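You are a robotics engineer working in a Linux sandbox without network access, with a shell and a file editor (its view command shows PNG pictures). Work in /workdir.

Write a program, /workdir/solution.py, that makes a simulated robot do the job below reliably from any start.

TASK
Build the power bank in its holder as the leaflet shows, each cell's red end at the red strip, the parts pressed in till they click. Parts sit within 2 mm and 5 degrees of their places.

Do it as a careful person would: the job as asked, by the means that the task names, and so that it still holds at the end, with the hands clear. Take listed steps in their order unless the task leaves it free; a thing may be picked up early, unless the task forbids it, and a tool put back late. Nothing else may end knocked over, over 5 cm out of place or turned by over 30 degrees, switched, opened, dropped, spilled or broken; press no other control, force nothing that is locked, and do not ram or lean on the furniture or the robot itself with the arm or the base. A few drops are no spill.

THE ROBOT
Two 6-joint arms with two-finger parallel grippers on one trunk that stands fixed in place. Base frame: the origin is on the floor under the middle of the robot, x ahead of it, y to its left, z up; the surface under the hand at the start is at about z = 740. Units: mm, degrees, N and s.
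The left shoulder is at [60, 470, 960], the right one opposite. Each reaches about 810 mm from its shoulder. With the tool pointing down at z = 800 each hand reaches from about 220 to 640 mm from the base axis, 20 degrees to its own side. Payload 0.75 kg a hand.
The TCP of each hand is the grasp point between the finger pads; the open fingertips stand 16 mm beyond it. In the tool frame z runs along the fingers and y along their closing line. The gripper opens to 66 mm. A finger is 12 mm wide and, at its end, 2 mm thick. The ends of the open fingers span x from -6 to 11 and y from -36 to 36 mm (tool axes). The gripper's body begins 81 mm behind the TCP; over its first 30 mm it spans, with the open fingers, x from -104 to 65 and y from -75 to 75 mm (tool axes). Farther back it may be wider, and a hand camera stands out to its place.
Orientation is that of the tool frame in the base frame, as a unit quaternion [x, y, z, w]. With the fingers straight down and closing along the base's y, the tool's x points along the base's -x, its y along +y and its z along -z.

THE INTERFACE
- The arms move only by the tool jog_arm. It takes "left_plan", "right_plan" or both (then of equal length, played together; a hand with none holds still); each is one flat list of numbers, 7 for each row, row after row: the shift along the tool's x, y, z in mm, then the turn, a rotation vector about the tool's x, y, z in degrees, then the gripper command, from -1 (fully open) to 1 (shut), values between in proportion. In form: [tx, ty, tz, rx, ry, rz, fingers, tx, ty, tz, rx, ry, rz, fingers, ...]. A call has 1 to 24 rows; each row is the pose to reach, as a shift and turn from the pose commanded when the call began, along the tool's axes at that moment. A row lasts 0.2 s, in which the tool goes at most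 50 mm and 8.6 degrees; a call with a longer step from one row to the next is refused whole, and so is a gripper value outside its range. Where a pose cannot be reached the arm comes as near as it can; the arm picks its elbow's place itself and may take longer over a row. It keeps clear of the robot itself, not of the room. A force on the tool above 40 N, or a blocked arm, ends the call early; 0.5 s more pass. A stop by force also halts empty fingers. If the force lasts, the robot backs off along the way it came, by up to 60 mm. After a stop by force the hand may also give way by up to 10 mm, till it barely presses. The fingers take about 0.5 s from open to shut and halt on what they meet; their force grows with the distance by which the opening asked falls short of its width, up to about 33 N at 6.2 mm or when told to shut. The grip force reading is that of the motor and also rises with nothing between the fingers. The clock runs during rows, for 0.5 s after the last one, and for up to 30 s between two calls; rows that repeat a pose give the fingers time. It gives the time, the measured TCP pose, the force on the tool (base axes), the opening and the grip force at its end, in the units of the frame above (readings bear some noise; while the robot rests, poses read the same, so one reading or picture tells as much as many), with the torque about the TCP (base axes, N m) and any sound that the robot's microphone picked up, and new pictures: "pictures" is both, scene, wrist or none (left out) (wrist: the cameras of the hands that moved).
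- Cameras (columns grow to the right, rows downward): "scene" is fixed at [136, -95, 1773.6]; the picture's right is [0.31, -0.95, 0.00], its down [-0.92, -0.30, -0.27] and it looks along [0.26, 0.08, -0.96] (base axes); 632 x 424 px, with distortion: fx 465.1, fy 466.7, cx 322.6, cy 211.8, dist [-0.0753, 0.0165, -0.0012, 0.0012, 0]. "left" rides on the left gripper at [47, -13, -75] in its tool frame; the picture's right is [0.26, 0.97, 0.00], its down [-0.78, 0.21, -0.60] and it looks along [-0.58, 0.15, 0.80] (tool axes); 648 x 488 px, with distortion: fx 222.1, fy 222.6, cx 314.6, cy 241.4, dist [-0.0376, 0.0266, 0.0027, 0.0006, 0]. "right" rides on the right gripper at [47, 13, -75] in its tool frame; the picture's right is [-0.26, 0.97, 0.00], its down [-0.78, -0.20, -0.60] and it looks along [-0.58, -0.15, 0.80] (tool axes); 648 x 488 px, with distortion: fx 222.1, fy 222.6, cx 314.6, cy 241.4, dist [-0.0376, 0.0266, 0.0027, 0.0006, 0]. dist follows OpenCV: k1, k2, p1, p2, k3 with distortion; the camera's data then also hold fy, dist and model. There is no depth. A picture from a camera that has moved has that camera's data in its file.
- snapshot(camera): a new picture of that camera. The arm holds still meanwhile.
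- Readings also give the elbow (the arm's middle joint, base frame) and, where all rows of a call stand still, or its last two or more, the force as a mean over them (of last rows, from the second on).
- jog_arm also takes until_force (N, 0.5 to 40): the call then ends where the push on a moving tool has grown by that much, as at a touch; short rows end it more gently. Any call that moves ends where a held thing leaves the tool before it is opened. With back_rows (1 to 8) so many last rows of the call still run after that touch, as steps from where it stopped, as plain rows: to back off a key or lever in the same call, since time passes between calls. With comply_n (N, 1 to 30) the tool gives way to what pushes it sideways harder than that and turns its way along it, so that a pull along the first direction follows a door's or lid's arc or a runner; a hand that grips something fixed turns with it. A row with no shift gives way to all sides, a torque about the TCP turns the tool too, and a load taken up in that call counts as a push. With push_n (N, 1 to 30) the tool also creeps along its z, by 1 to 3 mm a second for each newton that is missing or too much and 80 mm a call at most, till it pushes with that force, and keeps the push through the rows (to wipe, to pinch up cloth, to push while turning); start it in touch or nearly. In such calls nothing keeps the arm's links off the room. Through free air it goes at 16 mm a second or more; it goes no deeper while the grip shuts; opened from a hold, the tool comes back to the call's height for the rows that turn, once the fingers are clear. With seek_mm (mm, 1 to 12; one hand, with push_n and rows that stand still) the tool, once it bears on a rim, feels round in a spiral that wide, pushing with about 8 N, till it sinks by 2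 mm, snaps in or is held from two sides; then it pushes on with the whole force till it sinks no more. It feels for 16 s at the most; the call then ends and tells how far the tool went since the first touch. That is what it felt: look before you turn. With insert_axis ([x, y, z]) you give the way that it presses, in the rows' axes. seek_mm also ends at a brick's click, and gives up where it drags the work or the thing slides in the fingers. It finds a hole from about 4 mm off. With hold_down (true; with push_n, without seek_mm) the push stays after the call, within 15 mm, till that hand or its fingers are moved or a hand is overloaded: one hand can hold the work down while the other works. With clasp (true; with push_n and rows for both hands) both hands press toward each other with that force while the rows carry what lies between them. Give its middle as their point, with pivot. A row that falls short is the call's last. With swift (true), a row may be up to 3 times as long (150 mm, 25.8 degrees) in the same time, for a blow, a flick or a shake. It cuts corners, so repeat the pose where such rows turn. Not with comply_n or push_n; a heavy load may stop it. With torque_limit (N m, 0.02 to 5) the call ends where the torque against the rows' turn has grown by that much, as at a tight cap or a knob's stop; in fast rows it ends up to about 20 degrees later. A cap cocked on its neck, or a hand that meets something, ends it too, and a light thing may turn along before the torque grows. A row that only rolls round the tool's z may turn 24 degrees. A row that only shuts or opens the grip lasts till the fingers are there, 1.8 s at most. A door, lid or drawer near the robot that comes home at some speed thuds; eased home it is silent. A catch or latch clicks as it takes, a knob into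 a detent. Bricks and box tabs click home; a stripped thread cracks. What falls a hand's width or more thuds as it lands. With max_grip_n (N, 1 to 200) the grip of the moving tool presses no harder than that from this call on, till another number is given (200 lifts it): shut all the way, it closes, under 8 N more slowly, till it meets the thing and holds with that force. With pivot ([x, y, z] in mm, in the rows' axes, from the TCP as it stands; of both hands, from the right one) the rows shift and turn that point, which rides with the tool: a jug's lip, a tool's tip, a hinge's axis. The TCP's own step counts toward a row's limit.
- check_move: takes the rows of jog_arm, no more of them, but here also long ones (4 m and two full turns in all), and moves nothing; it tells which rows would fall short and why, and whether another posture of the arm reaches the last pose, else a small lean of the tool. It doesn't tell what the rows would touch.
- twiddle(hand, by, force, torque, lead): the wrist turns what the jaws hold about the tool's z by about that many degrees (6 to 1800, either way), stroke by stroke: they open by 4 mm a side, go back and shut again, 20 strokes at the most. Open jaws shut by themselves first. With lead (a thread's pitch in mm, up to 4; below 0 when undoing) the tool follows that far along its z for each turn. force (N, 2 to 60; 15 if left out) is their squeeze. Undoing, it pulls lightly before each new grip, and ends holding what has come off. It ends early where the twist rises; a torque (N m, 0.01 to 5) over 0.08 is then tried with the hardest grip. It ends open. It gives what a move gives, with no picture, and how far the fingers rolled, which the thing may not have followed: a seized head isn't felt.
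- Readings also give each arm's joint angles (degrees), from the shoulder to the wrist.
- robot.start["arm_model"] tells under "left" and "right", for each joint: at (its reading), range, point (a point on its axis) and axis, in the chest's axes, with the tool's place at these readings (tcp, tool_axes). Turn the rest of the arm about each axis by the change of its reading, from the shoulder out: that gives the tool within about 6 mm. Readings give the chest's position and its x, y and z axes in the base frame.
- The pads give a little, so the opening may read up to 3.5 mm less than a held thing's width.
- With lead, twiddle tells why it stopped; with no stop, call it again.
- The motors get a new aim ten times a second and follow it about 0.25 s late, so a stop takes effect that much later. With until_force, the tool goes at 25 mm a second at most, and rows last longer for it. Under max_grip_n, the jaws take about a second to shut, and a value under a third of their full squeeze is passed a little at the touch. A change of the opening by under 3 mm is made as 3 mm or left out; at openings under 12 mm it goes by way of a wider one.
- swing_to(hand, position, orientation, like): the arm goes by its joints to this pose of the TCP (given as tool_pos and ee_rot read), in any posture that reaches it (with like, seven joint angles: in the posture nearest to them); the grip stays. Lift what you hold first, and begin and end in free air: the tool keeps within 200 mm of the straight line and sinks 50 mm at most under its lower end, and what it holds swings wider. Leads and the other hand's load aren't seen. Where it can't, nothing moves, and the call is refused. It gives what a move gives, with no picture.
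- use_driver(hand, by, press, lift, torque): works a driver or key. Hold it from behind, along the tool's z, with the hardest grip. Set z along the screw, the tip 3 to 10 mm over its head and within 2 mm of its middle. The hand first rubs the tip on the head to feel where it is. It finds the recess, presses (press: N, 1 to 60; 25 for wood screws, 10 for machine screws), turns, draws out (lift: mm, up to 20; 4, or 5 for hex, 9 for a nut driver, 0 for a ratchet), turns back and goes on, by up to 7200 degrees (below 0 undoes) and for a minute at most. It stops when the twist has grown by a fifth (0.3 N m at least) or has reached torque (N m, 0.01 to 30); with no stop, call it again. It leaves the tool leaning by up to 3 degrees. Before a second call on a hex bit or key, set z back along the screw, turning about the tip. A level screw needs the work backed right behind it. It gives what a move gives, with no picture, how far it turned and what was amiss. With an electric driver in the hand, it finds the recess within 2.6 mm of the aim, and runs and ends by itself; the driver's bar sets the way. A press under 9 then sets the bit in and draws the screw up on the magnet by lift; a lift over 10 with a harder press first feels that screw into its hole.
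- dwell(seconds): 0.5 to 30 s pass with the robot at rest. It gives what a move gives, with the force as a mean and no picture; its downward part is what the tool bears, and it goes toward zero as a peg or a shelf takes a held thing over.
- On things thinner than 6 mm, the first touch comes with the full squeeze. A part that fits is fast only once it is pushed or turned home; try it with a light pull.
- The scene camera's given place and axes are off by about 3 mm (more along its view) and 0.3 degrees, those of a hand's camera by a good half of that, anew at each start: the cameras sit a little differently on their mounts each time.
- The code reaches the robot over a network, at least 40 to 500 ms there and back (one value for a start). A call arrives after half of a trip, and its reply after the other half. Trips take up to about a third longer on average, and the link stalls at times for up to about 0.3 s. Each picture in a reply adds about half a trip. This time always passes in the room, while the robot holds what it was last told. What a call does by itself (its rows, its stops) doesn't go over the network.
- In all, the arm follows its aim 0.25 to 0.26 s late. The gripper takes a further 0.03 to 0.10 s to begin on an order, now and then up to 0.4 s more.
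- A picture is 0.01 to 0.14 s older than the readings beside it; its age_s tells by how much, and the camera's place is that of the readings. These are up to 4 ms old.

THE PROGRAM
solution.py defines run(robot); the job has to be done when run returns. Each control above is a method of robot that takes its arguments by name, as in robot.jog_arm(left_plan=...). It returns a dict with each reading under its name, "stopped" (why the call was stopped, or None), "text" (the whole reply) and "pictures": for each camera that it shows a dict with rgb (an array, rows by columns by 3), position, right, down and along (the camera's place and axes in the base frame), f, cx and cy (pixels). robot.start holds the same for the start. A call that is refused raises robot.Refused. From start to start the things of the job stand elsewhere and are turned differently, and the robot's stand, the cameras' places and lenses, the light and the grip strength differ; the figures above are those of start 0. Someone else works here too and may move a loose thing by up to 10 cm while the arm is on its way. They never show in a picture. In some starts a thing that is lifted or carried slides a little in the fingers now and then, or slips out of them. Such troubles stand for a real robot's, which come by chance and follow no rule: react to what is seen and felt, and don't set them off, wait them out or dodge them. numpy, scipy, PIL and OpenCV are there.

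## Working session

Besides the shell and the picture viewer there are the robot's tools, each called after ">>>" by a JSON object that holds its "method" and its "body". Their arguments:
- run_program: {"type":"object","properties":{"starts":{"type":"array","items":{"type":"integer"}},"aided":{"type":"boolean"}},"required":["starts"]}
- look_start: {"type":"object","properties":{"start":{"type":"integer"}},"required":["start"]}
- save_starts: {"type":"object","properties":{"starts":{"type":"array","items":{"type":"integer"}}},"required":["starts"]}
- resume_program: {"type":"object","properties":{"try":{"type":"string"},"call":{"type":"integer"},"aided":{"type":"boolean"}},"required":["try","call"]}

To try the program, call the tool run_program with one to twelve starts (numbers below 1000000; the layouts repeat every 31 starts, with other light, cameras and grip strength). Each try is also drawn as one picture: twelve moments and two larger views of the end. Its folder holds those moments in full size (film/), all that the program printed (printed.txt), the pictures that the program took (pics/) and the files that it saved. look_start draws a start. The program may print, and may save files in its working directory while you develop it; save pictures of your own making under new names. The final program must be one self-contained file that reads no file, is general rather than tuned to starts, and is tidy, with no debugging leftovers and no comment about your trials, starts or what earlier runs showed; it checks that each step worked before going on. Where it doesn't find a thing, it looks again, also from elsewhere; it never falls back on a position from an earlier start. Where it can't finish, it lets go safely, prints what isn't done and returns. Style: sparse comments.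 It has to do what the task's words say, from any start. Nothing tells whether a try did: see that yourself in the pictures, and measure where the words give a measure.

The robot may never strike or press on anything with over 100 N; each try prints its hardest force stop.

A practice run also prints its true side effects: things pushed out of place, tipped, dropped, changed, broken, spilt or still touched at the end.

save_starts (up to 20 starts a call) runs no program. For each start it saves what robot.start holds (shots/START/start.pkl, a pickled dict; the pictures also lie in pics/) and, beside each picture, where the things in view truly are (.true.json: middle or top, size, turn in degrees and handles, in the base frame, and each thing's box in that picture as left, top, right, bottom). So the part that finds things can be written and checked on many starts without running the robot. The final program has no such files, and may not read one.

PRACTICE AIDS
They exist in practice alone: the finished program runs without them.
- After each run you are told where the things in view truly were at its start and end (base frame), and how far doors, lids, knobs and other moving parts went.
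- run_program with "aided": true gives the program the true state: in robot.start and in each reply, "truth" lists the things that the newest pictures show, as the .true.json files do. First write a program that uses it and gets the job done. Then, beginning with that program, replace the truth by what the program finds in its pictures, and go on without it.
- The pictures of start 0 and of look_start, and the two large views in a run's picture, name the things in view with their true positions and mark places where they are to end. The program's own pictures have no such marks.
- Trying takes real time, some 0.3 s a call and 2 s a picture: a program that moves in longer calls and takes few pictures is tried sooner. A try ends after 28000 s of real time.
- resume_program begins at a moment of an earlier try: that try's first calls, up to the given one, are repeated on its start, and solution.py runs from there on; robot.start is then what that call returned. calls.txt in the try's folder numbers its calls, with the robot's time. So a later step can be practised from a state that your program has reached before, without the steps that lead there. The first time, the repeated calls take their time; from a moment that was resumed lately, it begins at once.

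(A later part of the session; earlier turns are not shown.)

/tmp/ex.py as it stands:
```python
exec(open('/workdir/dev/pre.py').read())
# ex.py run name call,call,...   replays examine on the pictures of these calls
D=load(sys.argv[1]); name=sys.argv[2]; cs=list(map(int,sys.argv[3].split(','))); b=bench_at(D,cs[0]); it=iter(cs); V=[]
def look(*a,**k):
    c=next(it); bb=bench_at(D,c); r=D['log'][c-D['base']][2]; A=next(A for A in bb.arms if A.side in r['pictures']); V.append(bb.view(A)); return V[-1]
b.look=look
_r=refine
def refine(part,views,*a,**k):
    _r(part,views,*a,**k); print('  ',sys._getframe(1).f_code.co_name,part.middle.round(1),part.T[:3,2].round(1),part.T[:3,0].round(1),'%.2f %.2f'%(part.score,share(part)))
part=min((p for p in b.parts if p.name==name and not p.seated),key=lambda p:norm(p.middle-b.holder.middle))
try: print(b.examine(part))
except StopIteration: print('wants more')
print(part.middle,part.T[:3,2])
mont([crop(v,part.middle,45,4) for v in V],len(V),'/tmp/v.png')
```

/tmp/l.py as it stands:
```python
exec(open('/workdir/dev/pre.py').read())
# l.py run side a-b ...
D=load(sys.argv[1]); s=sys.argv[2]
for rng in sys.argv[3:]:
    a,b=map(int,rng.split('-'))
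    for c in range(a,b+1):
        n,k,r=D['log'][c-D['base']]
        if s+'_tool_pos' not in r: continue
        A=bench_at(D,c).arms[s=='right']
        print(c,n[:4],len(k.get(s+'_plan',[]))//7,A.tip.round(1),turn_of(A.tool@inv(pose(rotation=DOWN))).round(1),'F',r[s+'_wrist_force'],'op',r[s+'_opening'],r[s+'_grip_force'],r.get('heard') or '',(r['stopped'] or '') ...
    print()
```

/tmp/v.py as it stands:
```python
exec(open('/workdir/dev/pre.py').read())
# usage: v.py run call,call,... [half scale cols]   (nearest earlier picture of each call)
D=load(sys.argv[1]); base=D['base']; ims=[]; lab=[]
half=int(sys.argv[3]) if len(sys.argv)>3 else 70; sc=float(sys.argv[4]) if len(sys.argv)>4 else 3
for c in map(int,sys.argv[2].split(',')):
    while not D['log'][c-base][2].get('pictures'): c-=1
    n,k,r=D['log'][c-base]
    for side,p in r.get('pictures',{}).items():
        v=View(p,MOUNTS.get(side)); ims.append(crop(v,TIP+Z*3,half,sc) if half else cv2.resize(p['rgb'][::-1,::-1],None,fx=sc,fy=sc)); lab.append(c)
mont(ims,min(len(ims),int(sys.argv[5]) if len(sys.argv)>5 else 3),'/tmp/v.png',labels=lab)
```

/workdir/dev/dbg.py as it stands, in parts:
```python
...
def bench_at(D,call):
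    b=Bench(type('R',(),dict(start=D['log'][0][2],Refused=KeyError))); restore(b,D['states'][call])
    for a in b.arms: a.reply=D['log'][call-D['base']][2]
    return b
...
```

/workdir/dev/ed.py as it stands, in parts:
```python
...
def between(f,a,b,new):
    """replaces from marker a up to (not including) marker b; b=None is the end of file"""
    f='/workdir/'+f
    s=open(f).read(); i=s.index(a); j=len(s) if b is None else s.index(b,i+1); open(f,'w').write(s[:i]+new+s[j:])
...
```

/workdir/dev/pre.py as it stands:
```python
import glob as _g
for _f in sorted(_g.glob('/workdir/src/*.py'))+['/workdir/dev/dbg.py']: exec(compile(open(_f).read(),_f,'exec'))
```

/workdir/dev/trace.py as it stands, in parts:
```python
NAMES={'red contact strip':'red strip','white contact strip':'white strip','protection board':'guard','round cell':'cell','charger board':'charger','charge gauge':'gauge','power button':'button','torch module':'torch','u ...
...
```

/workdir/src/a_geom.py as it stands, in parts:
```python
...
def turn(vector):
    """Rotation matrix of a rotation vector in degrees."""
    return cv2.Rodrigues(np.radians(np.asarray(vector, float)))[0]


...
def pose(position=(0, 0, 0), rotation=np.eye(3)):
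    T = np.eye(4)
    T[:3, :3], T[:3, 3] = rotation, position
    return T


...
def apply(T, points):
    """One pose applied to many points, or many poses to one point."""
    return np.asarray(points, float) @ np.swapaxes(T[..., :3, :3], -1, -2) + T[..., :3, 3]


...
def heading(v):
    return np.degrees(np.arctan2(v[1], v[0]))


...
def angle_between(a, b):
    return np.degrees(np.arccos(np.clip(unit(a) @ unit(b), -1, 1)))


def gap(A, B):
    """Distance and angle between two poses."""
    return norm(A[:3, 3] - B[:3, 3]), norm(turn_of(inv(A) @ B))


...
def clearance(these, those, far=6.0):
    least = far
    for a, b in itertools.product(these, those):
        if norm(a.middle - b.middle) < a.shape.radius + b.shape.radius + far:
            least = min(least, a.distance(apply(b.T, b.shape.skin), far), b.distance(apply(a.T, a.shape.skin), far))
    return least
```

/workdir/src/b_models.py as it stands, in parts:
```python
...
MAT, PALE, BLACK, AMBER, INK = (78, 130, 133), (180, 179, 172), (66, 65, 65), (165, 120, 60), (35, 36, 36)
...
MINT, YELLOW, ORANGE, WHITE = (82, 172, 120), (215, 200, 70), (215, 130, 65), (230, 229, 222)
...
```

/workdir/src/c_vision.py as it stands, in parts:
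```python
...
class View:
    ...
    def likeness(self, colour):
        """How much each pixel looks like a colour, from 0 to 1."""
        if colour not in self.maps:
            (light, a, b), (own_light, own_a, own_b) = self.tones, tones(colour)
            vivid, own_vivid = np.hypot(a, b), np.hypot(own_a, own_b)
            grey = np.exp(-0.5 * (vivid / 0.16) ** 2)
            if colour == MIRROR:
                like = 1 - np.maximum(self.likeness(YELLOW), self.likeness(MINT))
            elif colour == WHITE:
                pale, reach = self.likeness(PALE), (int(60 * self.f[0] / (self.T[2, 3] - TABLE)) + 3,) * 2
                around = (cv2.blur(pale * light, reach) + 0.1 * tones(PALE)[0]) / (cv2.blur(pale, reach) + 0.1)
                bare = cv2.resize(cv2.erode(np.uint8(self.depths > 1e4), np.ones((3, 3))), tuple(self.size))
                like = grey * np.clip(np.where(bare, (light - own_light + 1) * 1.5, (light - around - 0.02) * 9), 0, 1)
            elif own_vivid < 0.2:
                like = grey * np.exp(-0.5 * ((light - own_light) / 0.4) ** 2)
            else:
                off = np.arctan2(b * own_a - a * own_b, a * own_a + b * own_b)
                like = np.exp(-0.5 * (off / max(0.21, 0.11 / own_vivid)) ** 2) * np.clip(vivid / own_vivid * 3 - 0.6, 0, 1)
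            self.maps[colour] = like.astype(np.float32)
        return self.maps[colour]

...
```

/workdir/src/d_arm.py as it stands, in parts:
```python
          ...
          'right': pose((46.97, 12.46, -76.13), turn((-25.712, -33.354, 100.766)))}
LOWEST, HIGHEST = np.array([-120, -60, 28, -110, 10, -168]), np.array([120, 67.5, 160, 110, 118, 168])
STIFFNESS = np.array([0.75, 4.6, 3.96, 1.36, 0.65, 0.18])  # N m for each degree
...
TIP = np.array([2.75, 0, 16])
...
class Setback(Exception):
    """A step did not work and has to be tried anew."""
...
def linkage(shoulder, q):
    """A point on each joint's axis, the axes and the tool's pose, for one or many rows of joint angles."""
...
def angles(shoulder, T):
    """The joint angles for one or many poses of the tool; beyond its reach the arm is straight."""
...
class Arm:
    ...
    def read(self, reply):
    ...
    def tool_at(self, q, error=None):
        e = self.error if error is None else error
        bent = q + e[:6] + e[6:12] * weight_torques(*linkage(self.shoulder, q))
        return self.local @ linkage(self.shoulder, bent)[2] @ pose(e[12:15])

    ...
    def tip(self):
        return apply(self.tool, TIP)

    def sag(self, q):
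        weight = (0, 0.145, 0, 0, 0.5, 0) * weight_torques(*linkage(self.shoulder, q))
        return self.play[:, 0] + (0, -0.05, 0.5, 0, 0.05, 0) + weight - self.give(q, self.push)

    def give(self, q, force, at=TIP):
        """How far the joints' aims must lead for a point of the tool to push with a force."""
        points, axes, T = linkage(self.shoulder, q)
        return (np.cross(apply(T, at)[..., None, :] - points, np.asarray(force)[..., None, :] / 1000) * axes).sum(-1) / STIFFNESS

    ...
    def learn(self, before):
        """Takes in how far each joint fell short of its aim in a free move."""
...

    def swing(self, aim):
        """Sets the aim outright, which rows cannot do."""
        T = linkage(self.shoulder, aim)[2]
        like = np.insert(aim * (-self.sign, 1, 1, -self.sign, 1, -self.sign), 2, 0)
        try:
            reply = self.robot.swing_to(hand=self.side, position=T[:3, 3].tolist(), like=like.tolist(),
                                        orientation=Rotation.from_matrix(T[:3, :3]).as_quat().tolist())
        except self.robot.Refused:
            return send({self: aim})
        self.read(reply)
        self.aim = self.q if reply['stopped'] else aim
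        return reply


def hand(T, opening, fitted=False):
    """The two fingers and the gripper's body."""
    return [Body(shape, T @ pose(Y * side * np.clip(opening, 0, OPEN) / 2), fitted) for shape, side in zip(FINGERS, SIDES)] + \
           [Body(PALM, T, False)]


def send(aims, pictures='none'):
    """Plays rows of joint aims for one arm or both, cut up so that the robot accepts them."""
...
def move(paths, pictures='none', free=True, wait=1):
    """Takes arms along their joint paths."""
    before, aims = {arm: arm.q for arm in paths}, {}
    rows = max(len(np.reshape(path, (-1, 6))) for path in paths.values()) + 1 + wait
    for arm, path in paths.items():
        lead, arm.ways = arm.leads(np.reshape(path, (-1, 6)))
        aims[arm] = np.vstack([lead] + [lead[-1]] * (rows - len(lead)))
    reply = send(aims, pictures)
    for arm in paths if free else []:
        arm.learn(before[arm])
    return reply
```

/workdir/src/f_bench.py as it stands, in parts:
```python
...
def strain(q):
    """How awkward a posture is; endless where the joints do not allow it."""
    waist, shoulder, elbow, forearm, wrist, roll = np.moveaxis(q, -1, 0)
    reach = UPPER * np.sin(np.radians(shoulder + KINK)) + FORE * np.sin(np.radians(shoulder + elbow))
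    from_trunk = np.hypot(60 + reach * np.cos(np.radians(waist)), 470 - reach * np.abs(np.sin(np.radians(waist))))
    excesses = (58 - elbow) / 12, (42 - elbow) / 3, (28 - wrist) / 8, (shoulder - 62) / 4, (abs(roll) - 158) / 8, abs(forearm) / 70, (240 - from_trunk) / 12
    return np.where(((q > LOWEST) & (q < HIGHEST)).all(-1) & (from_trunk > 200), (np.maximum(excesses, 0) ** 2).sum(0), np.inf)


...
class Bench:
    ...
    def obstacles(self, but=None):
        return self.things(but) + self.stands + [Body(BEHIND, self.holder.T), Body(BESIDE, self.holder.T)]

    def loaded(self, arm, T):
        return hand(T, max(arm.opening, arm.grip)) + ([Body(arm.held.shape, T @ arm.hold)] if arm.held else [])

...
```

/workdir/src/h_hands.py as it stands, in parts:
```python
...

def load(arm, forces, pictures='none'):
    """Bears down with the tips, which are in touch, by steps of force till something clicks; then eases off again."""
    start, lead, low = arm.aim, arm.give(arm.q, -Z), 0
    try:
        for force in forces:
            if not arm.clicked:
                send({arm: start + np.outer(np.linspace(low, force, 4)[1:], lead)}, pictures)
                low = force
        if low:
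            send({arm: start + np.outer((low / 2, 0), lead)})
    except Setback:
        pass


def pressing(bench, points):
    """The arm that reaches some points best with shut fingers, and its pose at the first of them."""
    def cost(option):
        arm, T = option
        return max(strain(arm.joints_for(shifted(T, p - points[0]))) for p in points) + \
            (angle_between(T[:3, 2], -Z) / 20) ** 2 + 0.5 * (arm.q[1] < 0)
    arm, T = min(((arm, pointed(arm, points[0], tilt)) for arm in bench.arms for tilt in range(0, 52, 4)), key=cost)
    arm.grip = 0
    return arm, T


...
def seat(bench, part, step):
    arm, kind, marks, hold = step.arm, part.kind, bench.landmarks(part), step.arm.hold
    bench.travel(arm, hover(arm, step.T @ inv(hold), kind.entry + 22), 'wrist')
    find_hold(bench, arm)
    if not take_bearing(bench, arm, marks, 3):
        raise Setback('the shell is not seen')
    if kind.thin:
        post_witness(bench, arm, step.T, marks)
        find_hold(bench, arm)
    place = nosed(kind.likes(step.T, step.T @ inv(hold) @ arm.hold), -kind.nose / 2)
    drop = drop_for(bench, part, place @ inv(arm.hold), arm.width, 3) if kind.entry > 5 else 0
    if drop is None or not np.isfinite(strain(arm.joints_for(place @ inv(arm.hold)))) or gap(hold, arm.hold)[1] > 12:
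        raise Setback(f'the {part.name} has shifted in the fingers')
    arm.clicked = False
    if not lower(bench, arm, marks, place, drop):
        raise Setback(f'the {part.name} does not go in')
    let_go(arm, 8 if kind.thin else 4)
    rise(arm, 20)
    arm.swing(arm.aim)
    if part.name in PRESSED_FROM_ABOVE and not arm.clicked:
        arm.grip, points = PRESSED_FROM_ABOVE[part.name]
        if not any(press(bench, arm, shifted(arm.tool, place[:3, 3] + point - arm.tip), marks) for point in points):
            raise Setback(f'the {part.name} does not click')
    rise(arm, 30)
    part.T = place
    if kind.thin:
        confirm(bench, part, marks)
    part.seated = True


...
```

```bash
cd /workdir; sed -n '/^def tones/,/^class/p' src/c_vision.py; python /tmp/l.py 066_start7 right 250-256;  python /tmp/l.py 066_start7 left 363-367 387-391; awk '$1>=775 && $1<=981' runs/066_start7/trace.txt | cut -c1-140 | grep -vE "look|bearing|picked|STOCK|hold|load" | head -40
```

```text
def tones(rgb):
    """Lightness and the two parts of the hue, of which shade changes only the first."""
    return np.log(np.asarray(rgb, np.float32) + 8) @ (CHROMA.T / np.float32([1.74, 1.98, 1.96]))


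def white_balance(rgb, gain):
    """The gains that give the mat its known colour, or the former ones where too little of it shows."""
    p = rgb[::4, ::4].reshape(-1, 3) * gain + 5
    mat = (p[:, 1] > 1.28 * p[:, 0]) & (np.abs(np.log(p[:, 2] / p[:, 1])) < 0.22) & (p[:, 1] > 50)
    return gain * MAT / (np.median(p[mat], 0) - 5) if mat.mean() > 0.08 else gain


class View:
250 jog_ 22 [453.5 -89.2 772.7] [-22.2 -49.1 -37.4] F [-10.3, -19.6, 22.0] op 7.7 33.2  
251 jog_ 10 [455.7 -79.3 773.2] [-20.  -49.3 -37.3] F [-2.3, -14.7, 16.7] op 7.7 32.9  
252 jog_ 15 [456.7 -73.6 773.2] [-18.7 -49.5 -37.3] F [2.0, -8.0, 13.8] op 7.7 32.9  
253 jog_ 3 [454.8 -68.9 772.9] [-17.8 -49.2 -37.1] F [5.2, 1.2, 12.9] op 17.8 0.1  
254 jog_ 3 [455.4 -67.1 772.8] [-17.1 -49.1 -37.4] F [6.8, 2.1, 11.4] op 13.4 0.0  
255 jog_ 8 [450.  -66.9 774.6] [-19.  -50.  -33.1] F [10.8, 17.1, -6.2] op 13.9 0.1  
256 jog_ 24 [ 399.2 -115.6  837.8] [-3.4  9.4 64.8] F [9.2, 12.0, -3.7] op 32.9 0.1  

363 jog_ 18 [414.    4.  792.7] [-31.3  26.8  93.9] F [-0.7, 2.3, 3.2] op 7.2 32.9  
364 jog_ 6 [412.5   5.1 781.9] [-31.   25.1  94.4] F [-2.9, 5.3, 2.5] op 7.2 33.2  
365 jog_ 6 [413.8   2.7 779.6] [-31.7  25.4  94.3] F [-7.6, 6.8, 4.7] op 7.2 33.4  
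366 jog_ 3 [414.4   2.7 779.3] [-31.8  25.   93.9] F [-7.6, 8.8, 3.2] op 19.2 0.1  
367 jog_ 8 [414.7   0.8 815.4] [-32.3  23.1  93.9] F [0.7, 0.6, -6.6] op 19.2 0.0  

387 jog_ 8 [404.3  11.8 795.8] [-20.4   0.5 176.3] F [-7.5, 11.9, 1.3] op 7.2 33.4  
388 jog_ 6 [404.8  10.7 783.5] [-21.7  -0.9 176.9] F [-6.6, 13.0, 2.9] op 7.2 32.6  
389 jog_ 6 [404.2  10.2 779.3] [-22.2  -1.3 176.6] F [0.1, 2.8, 3.2] op 7.2 32.0  
390 jog_ 3 [403.6  10.7 776.7] [-22.3  -1.8 176.5] F [-1.3, 6.4, 2.3] op 19.2 0.1  
391 jog_ 8 [401.5   8.7 809.4] [-23.9  -3.7 176.5] F [0.3, 1.1, -5.4] op 19.2 0.0  

775  confirmed 0.87 true [500 -14 767] t6 y-90 758-775
775 DONE white strip
777 EXAMINE cell True [535.4 100.8 749.8] z[-0.08 -0.06  0.99] h36 true [530 100 752] t140 y130 736-768
777 PLAN cell pick:l/10@-12 rest:l/5@-12 pick:r/27@0 seat:r/20@0
778  refit [ 0.8  0.  -0.3] [ 1. -1. -0.] sc 1.20 sh 0.90 [536.1 100.8 749.5] z[-0.2   0.07  0.98] h36 true [530 100 752] t140 y130 736-768
779  refit [0.  0.4 0.1] [ 0. -0.  0.] sc 1.21 sh 0.88 [536.2 101.2 749.6] z[-0.2   0.07  0.98] h36 true [530 100 752] t140 y130 736-768
786 PLAN cell rest:l/4@-12 pick:r/27@0 seat:r/20@0
791 PLAN cell pick:r/27@0 seat:r/20@0
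796  refit [-2.3  3.5  1.1] [-0. -0.  4.] sc -0.04 sh 0.03 [404.6  57.6 784.3] z[-0.05 -0.02  1.  ] h32 true [412 136 755] t80 y89 745-766
796 SETBACK in pick the cell is not where it was
800 EXAMINE cell False [404.6  57.6 784.3] z[-0.05 -0.02  1.  ] h32 true [412 136 755] t80 y89 745-766
803 EXAMINE cell True [518.2 206.8 754.1] z[-0.03 -0.    1.  ] h-0 true [514 206 755] t4 y-91 745-765
803 PLAN cell pick:l/10@0 rest:l/16@0 pick:r/32@0 seat:r/20@0
806  refit [-0.5 -1.  -0.3] [-0.  0.  0.] sc 1.28 sh 0.95 [517.6 205.8 753.8] z[-0.03 -0.    1.  ] h-0 true [514 206 755] t4 y-91 745-765
807  refit [0.  0.7 0.3] [ 0.  0. -0.] sc 1.24 sh 0.98 [517.6 206.5 754. ] z[-0.02 -0.    1.  ] h-0 true [514 206 755] t4 y-91 745-765
811 PLAN cell rest:l/16@-1 pick:r/34@0 seat:r/20@0
816 PLAN cell pick:r/34@0 seat:r/20@0
818  refit [-2.8  4.2 -4.3] [ 0. -1.  0.] sc 1.17 sh 0.97 [403.1  54.8 782.2] z[-0.19 -0.03  0.98] h7 true [398  53 786] t23 y-88 767-804
819  refit [-0.2 -0.7 -0.2] [ 0. -1. -0.] sc 1.27 sh 0.99 [403.  54. 782.] z[-0.19 -0.03  0.98] h7 true [398  53 786] t23 y-88 767-804
828 PLAN cell seat:r/18@-0
835  touch [-0.6  0.4  8.1] ends [-0.6  0.5  9.1] [-0.7  0.3  7. ] true [535 -69 777] t21 y-90 765-790
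849 DONE cell
851 EXAMINE cell True [424.1 207.5 759.4] z[ 0.08 -0.    1.  ] h-180 true [416 207 755] t5 y89 745-765
851 PLAN cell pick:l/5@0 rest:l/8@0 pick:r/32@0 seat:r/22@0
853  refit [-2.3  0.4 -5.9] [-0. -3. -0.] sc 1.22 sh 0.97 [421.9 207.9 753.5] z[ 0.03 -0.    1.  ] h180 true [416 207 755] t5 y89 745-765
854  refit [-0.2 -0.2 -0.5] [-0. -0. -1.] sc 1.11 sh 0.85 [421.7 207.6 753. ] z[ 0.03 -0.    1.  ] h179 true [416 207 755] t5 y89 745-765
858 PLAN cell rest:l/10@-1 pick:r/32@0 seat:r/22@0
864 PLAN cell pick:r/32@0 seat:r/22@0
866  refit [5.4 2.6 2.3] [ 0.  0. -2.] sc -0.17 sh 0.00 [405.8  93.3 787.6] z[-0.16 -0.02  0.99] h45 true [412 137 755] t84 y89 745-765
866 SETBACK in pick the cell is not where it was
870 EXAMINE cell True [417.6 138.2 753.5] z[0.04 0.   1.  ] h-180 true [412 137 755] t84 y89 745-765
870 PLAN cell pick:l/18@-24 rest:l/24@-24 pick:r/32@0 seat:r/22@0
872  refit [ 0.8 -1.  -1.5] [-0. -1. -1.] sc 1.16 sh 0.94 [418.4 137.1 752. ] z[0.02 0.   1.  ] h179 true [412 137 755] t84 y89 745-765
873  refit [-0.   0.1  0.4] [ 0. -0. -0.] sc 1.18 sh 0.96 [418.4 137.2 752.4] z[0.01 0.   1.  ] h179 true [412 137 755] t84 y89 745-765
882 PLAN cell rest:l/26@-22 pick:r/32@0 seat:r/22@0
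888 PLAN cell pick:r/32@0 seat:r/22@0
890  refit [ 1.7 -1.4 -0.3] [ 0.  0. -4.] sc -0.04 sh 0.00 [402.2  90.9 785.1] z[-0.16 -0.03  0.99] h43 true [373 116 766] t76 y-13 752-781
890 SETBACK in pick the cell is not where it was
895 EXAMINE cell True [377.3 116.  763.7] z[0.05 0.07 1.  ] h53 true [373 116 766] t76 y-13 752-781
895 PLAN cell pick:l/31@-24 rest:l/24@-24 pick:r/32@0 seat:r/22@0
```

```bash
cd /workdir; cat > /tmp/w.py <<'EOF'
exec(open('/workdir/dev/pre.py').read())
# w.py run name : changes of a thing's true and believed pose
D=load(sys.argv[1]); name=sys.argv[2]; last=lb=None
for i,(n,k,r) in enumerate(D['log']):
    c=i+D['base']
    for t in r.get('truth',[]) if r.get('pictures') else []:
        if NAMES.get(t['name'],t['name'])==name:
            v=np.r_[t['centre'],t['yaw'],t['tilt']]
            if last is None or np.abs(v-last).max()>2.5: print(c,'true',v); last=v
    for p in D['states'].get(c,{}).get('parts',[]):
        if p[0]==name:
            v=np.r_[p[1][:3,3],heading(p[1][:3,0]),angle_between(p[1][:3,2],Z)]
            if lb is None or np.abs(v-lb).max()>2.5: print(c,'   seen',v.round()); lb=v
EOF
python /tmp/w.py 066_start7 lid; python /tmp/v.py 066_start7 250,818 0 0.8 2
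```

```text
0 true [420. -23. 767. -81.   0.]
34    seen [426. -23. 760.   9.   0.]
250 true [405.  13. 767. -80.   0.]
257 true [402.  39. 768. -82.   3.]
264    seen [408.  41. 759.   8.   2.]
796 true [399.  37. 769. -83.  13.]
802    seen [407.  35. 759.   7.  10.]
866 true [399.  34. 769. -86.   9.]
890 true [401.  34. 774. -82.  16.]
904 true [401.  33. 769. -82.   7.]
911 true [402.  34. 775. -81.  17.]
925 true [403.  32. 767. -78.   0.]
971    seen [409.  32. 757.  12.   7.]
```

View /tmp/v.png

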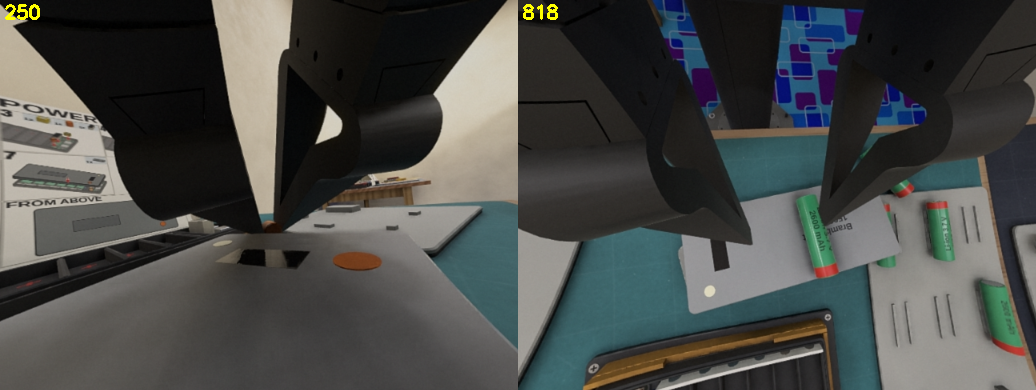

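```bash
cd /workdir; python /tmp/l.py 066_start7 right 245-250; cat > /tmp/q.py <<'EOF'
exec(open('/workdir/dev/pre.py').read())
D=load('066_start7'); b=bench_at(D,249); arm=b.arms[1]; part=arm.held
n,k,r=D['log'][250]; rows=np.reshape(k['right_plan'],(-1,7)); T0=linkage(arm.shoulder,arm.aim)[2]
around=b.obstacles()
print('q',arm.q.round(1),'aim',arm.aim.round(1))
for x in rows[::2]:
    a=angles(arm.shoulder,T0@pose(x[:3],turn(x[3:6]))); q=a+arm.sag(a); T=arm.tool_at(q); L=b.loaded(arm,T)
    print(q.round(),apply(T,TIP).round(),'%.0f %.0f'%(clearance(L[:2]+L[3:],around,40),clearance(L[2:3],around,40)))
print(bench_at(D,250).arms[1].q.round())
EOF
python /tmp/q.py
```

```text
245 jog_ 2 [517.3 -97.2 765.2] [ 32.9  33.  -85. ] F [-2.8, -1.7, 0.1] op 7.7 33.0  
246 jog_ 5 [518.5 -96.5 772.8] [ 33.3  32.9 -84.8] F [9.7, 4.6, -6.4] op 7.7 33.3  
247 swin 0 [518.5 -96.5 772.8] [ 33.3  32.9 -84.8] F [8.8, 4.2, -6.9] op 7.7 33.5  
248 jog_ 8 [519.5 -95.3 816.8] [ 33.9  32.9 -84.2] F [8.8, 3.8, -5.8] op 7.7 33.6  
249 swin 0 [ 506.7 -111.8  772.2] [ 28.2  31.6 -86.1] F [1.3, 0.0, 8.1] op 7.7 32.2  
250 jog_ 22 [453.5 -89.2 772.7] [-22.2 -49.1 -37.4] F [-10.3, -19.6, 22.0] op 7.7 33.2  

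q [26.2 47.7 78.2 48.6 50.7 83.5] aim [26.4 47.7 78.2 48.1 50.6 83.9]
[27. 47. 78. 48. 51. 84.] [ 509. -108.  780.] 8 19
[29. 44. 77. 42. 53. 86.] [494. -98. 803.] 23 40
[32. 42. 75. 33. 57. 89.] [475. -88. 816.] 34 40
[37. 41. 73. 22. 61. 92.] [457. -83. 823.] 40 40
[41. 43. 70. 10. 66. 96.] [442. -84. 813.] 33 40
[ 46.  44.  66.  -2.  71. 100.] [437. -84. 813.] 34 40
[ 51.  47.  62. -14.  75. 104.] [437. -82. 811.] 31 40
[ 55.  51.  57. -26.  80. 107.] [440. -77. 809.] 27 40
[ 59.  56.  53. -36.  84. 110.] [441. -70. 805.] 23 40
[ 62.  60.  50. -43.  87. 113.] [439. -63. 797.] 20 30
[ 63.  63.  48. -46.  88. 114.] [438. -61. 787.] 10 17
[ 62.  65.  50. -51.  89. 114.]
```

```bash
cd /workdir; python /tmp/l.py 066_start7 right 210-216; python - <<'EOF'
exec(open('/workdir/dev/pre.py').read())
D=load('066_start7'); base=set(D['log'][210][2])
for c in (212,213,214,249): r=D['log'][c][2]; print(c,r['t'],r['stopped'],{k:r[k] for k in set(r)-base})
import glob,collections
C=collections.Counter()
for d in glob.glob('runs/06*'):
    for n,k,r in pickle.load(open(d+'/log.pkl','rb'))['log'][1:]:
        for x in set(r)-base:
            if not x.startswith(('left_','right_')): C[x[:60],str(r[x])[:100] if x not in('truth','pictures') else '']+=1
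        if r.get('stopped'): C['STOP',n,''.join(ch for ch in r['stopped'] if not ch.isdigit())[:190]]+=1
for k,v in C.most_common(25): print(v,k)
EOF
sed -n 213,216p runs/066_start7/calls.txt | cut -c1-300
```

```text
210 jog_ 3 [516.7 -97.9 765.4] [ 33.1  32.8 -85.4] F [-1.9, -1.7, 25.1] op 7.7 33.1  
211 jog_ 3 [517.  -98.2 764.9] [ 33.2  32.7 -85.5] F [5.3, 0.3, 31.5] op 7.7 33.1  
212 jog_ 3 [517.2 -98.1 764.9] [ 33.2  32.6 -85.5] F [-6.9, -4.8, 39.1] op 7.7 32.8  
213 jog_ 2 [531.7 -82.3 819.6] [ 39.   34.  -83.5] F [-0.8, -0.6, -4.8] op 7.7 33.1  
214 jog_ 6 [545.2 -72.4 889.6] [ 45.8  34.9 -81.7] F [0.2, 1.1, -6.3] op 7.7 32.9  
215 jog_ 24 [546.6 -79.3 881.3] [ 45.2  34.1 -82.3] F [0.0, 0.0, 2.8] op 7.7 32.9  
216 jog_ 21 [539.9 -84.5 839.5] [ 40.8  33.5 -83.9] F [-6.2, -3.4, 2.0] op 7.7 33.1  

212 527.3 None {}
213 528.9 None {}
214 530.7 None {}
249 592.9 None {}
551 ('stops so far', '2, the hardest at 45 N')
472 ('stops so far', '1, the hardest at 44 N')
418 ('taken', '')
146 ('stops so far', '3, the hardest at 42 N')
136 ("left joints allow a turn about the tool's z of", '[50.0, -290.0]')
125 ("left joints allow a turn about the tool's z of", '[290.0, -50.0]')
117 ("left joints allow a turn about the tool's z of", '[40.0, -300.0]')
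115 ("left joints allow a turn about the tool's z of", '[290.0, -60.0]')
113 ("left joints allow a turn about the tool's z of", '[30.0, -310.0]')
110 ("left joints allow a turn about the tool's z of", '[60.0, -280.0]')
99 ("left joints allow a turn about the tool's z of", '[50.0, -300.0]')
81 ("left joints allow a turn about the tool's z of", '[280.0, -60.0]')
76 ("left joints allow a turn about the tool's z of", '[20.0, -320.0]')
75 ("left joints allow a turn about the tool's z of", '[260.0, -80.0]')
74 ("left joints allow a turn about the tool's z of", '[300.0, -40.0]')
73 ('heard', 'snap')
64 ('stops so far', '1, the hardest at 40 N')
61 ("left joints allow a turn about the tool's z of", '[230.0, -110.0]')
52 ("left joints allow a turn about the tool's z of", '[10.0, -330.0]')
52 ("left joints allow a turn about the tool's z of", '[190.0, -150.0]')
50 ("left joints allow a turn about the tool's z of", '[170.0, -170.0]')
47 ("left joints allow a turn about the tool's z of", '[40.0, -310.0]')
45 ("left joints allow a turn about the tool's z of", '[200.0, -140.0]')
44 ("left joints allow a turn about the tool's z of", '[60.0, -290.0]')
43 ("left joints allow a turn about the tool's z of", '[270.0, -70.0]')
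213 528.9 s jog_arm
214 530.7 s jog_arm
215 536.3 s jog_arm
216 541.1 s jog_arm
```

```bash
cd /workdir; ./e <<'EOF'
between(D,"    def swing(self, aim):","def hand(",'''    def steady(self):
        """Sets the aim outright to where the arm stands, since a stop may have changed it unnoticed."""
        aim = self.q - self.sag(self.q)
        T = linkage(self.shoulder, aim)[2]
        like = np.insert(aim * (-self.sign, 1, 1, -self.sign, 1, -self.sign), 2, 0)
        with contextlib.suppress(self.robot.Refused):
            self.read(self.robot.swing_to(hand=self.side, position=T[:3, 3].tolist(), like=like.tolist(),
                                          orientation=Rotation.from_matrix(T[:3, :3]).as_quat().tolist()))
            self.aim = self.q if self.reply['stopped'] else aim


''')
sub(D,"""    for arm in paths if free else []:
        arm.learn(before[arm])""","""    for arm in paths if free else []:
        if gap(arm.tool, arm.tool_at(np.reshape(paths[arm], (-1, 6))[-1]))[0] > 35:
            arm.steady()
            raise Setback('an arm is off its way')
        arm.learn(before[arm])""")
sub(D,"np.array([120, 67.5, 160","np.array([120, 69.3, 160")
sub(H,"    arm.swing(arm.aim)\n","    arm.steady()\n")
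sub(J,"arm.swing(arm.aim)","arm.steady()",2)
between(H,"    start, lead, low = arm.aim","def pressing(","""    start, tip, lead, low = arm.aim, arm.tip, arm.give(arm.q, -Z), 0
    with contextlib.suppress(Setback):
        for force in forces:
            if not arm.clicked:
                send({arm: start + np.outer(np.linspace(low, force, 4)[1:], lead)})
                low = force
        if low:
            send({arm: start + np.outer((low / 2, 0), lead)})
    if arm.tip[2] > tip[2] + 10:
        arm.steady()


""")
sub(H,"def load(arm, forces, pictures='none'):","def load(arm, forces):")
sub(F,"(240 - from_trunk) / 12","(255 - from_trunk) / 10")
sub(C,"            elif colour == WHITE:","""            elif colour == INK:
                like = np.clip((own_light + 0.9 - light) * 2.5, 0, 1)
            elif colour == WHITE:""")
EOF
cs=$(awk '$1>117 && $1<=124 && /look/{printf "%s,",$1}' runs/066_start0/trace.txt); python /tmp/ex.py 066_start0 gauge ${cs%,} | awk '$(NF-1)>0.85 || !/find_top/' | tail -9;  python /tmp/w.py 066_start2 torch; awk '$1>=70' runs/066_start2/trace.txt | cut -c1-140 | grep -vE "look" | head -14
```

```text
   find_top [ 593.6 -176.   745.3] [-0.8 -0.6 -0. ] [ 0.6 -0.8 -0. ] 1.09 0.97
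   find_top [ 593.3 -176.   744.6] [-0.8 -0.6  0. ] [ 0.6 -0.8  0. ] 1.00 0.86
   find_top [ 593.6 -176.3  745.1] [0.8 0.6 0. ] [-0.6  0.8 -0. ] 1.02 0.80
   find_top [ 593.4 -176.4  745.2] [-0.8 -0.6  0. ] [ 0.6 -0.8  0. ] 1.00 0.85
   find_top [ 594.3 -176.5  745.2] [-0.8 -0.6 -0. ] [ 0.6 -0.8 -0. ] 1.01 0.84
   find_top [ 594.4 -176.3  745.2] [0.8 0.6 0. ] [-0.6  0.8  0. ] 1.00 0.96
   find_top [ 594.2 -176.5  745.3] [-0.8 -0.6 -0. ] [ 0.6 -0.8 -0. ] 1.01 0.85
True
[ 594.21 -176.45  745.32] [-0.78 -0.62 -0.  ]
0 true [ 544. -158.  751. -173.   90.]
34    seen [ 542. -165.  751.  167.   90.]
71    seen [ 549. -157.  748.  157.   90.]
72    seen [ 546. -158.  751.  113.   90.]
74    seen [ 549. -158.  749.  168.   90.]
75    seen [ 548. -156.  747. -109.   90.]
76    seen [ 548. -157.  748.   48.   90.]
85 true [ 543. -157.  785. -158.   89.]
85    seen [ 547. -156.  782.  -44.   90.]
86    seen [ 481.  -78.  845. -131.   86.]
91 true [ 192.  -72.   52. -156.   90.]
70 DONE charger
74 EXAMINE torch True [ 542.3 -158.6  748.6] z[-1.  -0.1 -0. ] h-12 true [ 544 -158  751] t90 y-173 746-756
74 PLAN torch pick:r/0@1 rest:r/0@1 pick:r/48@-1 seat:r/42@-1
75  refit [-1.1  0.1 -1.8] [ 0.  0. 12.] sc 0.79 sh 0.32 [ 541.2 -158.5  746.8] z[-0.95 -0.31 -0.  ] h-109 true [ 544 -158  751] t90 y-173 7
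76  refit [-0.1 -0.5  1.2] [-0.  0.  3.] sc 0.85 sh 0.49 [ 541.1 -159.   748. ] z[-0.93 -0.36  0.  ] h48 true [ 544 -158  751] t90 y-173 746
85  hold d [-0.2 -0.2 -0.1] [-0.  0.  0.] sh 0.42 op 12.8 true [ 543 -157  785] t89 y-158 780-790
85  picked
85 PLAN torch rest:r/1@5 pick:r/48@-1 seat:r/42@-1
86 SETBACK in rest stopped in row 23 (right hand): the held thing left the tool; the commanded pose is now the measured one
93 STOCK long  0.54 [ 566 -219  743] | short 0.93 [ 580 -218  746] | lid 1.00 [357  28 765] | cell 1.04 [545 163 754] | cell 1.02 [397 312 7
103 STOCK long  0.51 [ 562 -218  744] | short 1.08 [ 580 -218  745] | lid 1.11 [357  28 765] | cell 1.07 [545 164 754] | cell 1.00 [397 312 
113 STOCK long  0.39 [ 557 -219  741] | short 1.08 [ 580 -218  746] | lid 0.98 [358  28 765] | cell 0.99 [545 164 753] | cell 0.98 [399 311 
124 STOCK long  0.40 [ 558 -217  740] | short 1.11 [ 580 -218  746] | lid 1.06 [357  28 765] | cell 1.10 [546 165 756] | cell 0.95 [398 312 
134 STOCK long  0.38 [ 562 -219  741] | short 1.12 [ 580 -218  745] | lid 1.04 [357  27 764] | cell 0.97 [546 164 754] | cell 1.01 [398 312 
```

```bash
cd /workdir; wc -l src/*; ls; ls runs | tail -12; cat mk; cat e
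```

```text
   183 src/a_geom.py
    98 src/b_models.py
   321 src/c_vision.py
   214 src/d_arm.py
   217 src/e_parts.py
   325 src/f_bench.py
   141 src/g_plan.py
   386 src/h_hands.py
   138 src/i_lid.py
   114 src/j_job.py
  2137 total
dev
e
mk
pics
runs
shots
solution.py
src
start0
v
060_start8
061_start5
062_start1
063_start6
064_start5
065_start3
066_start0
066_start10
066_start2
066_start7
066_start8
066_start9
#!/bin/bash
# mk runner "cfg dict"
cd /workdir; echo "CFG=dict($2)" > /tmp/cfg.py; python dev/build.py dev/rec.py dev/trace.py /tmp/cfg.py dev/$1.py; python -c "import solution"
#!/bin/bash
(cat /workdir/dev/ed.py; cat) | python -
```

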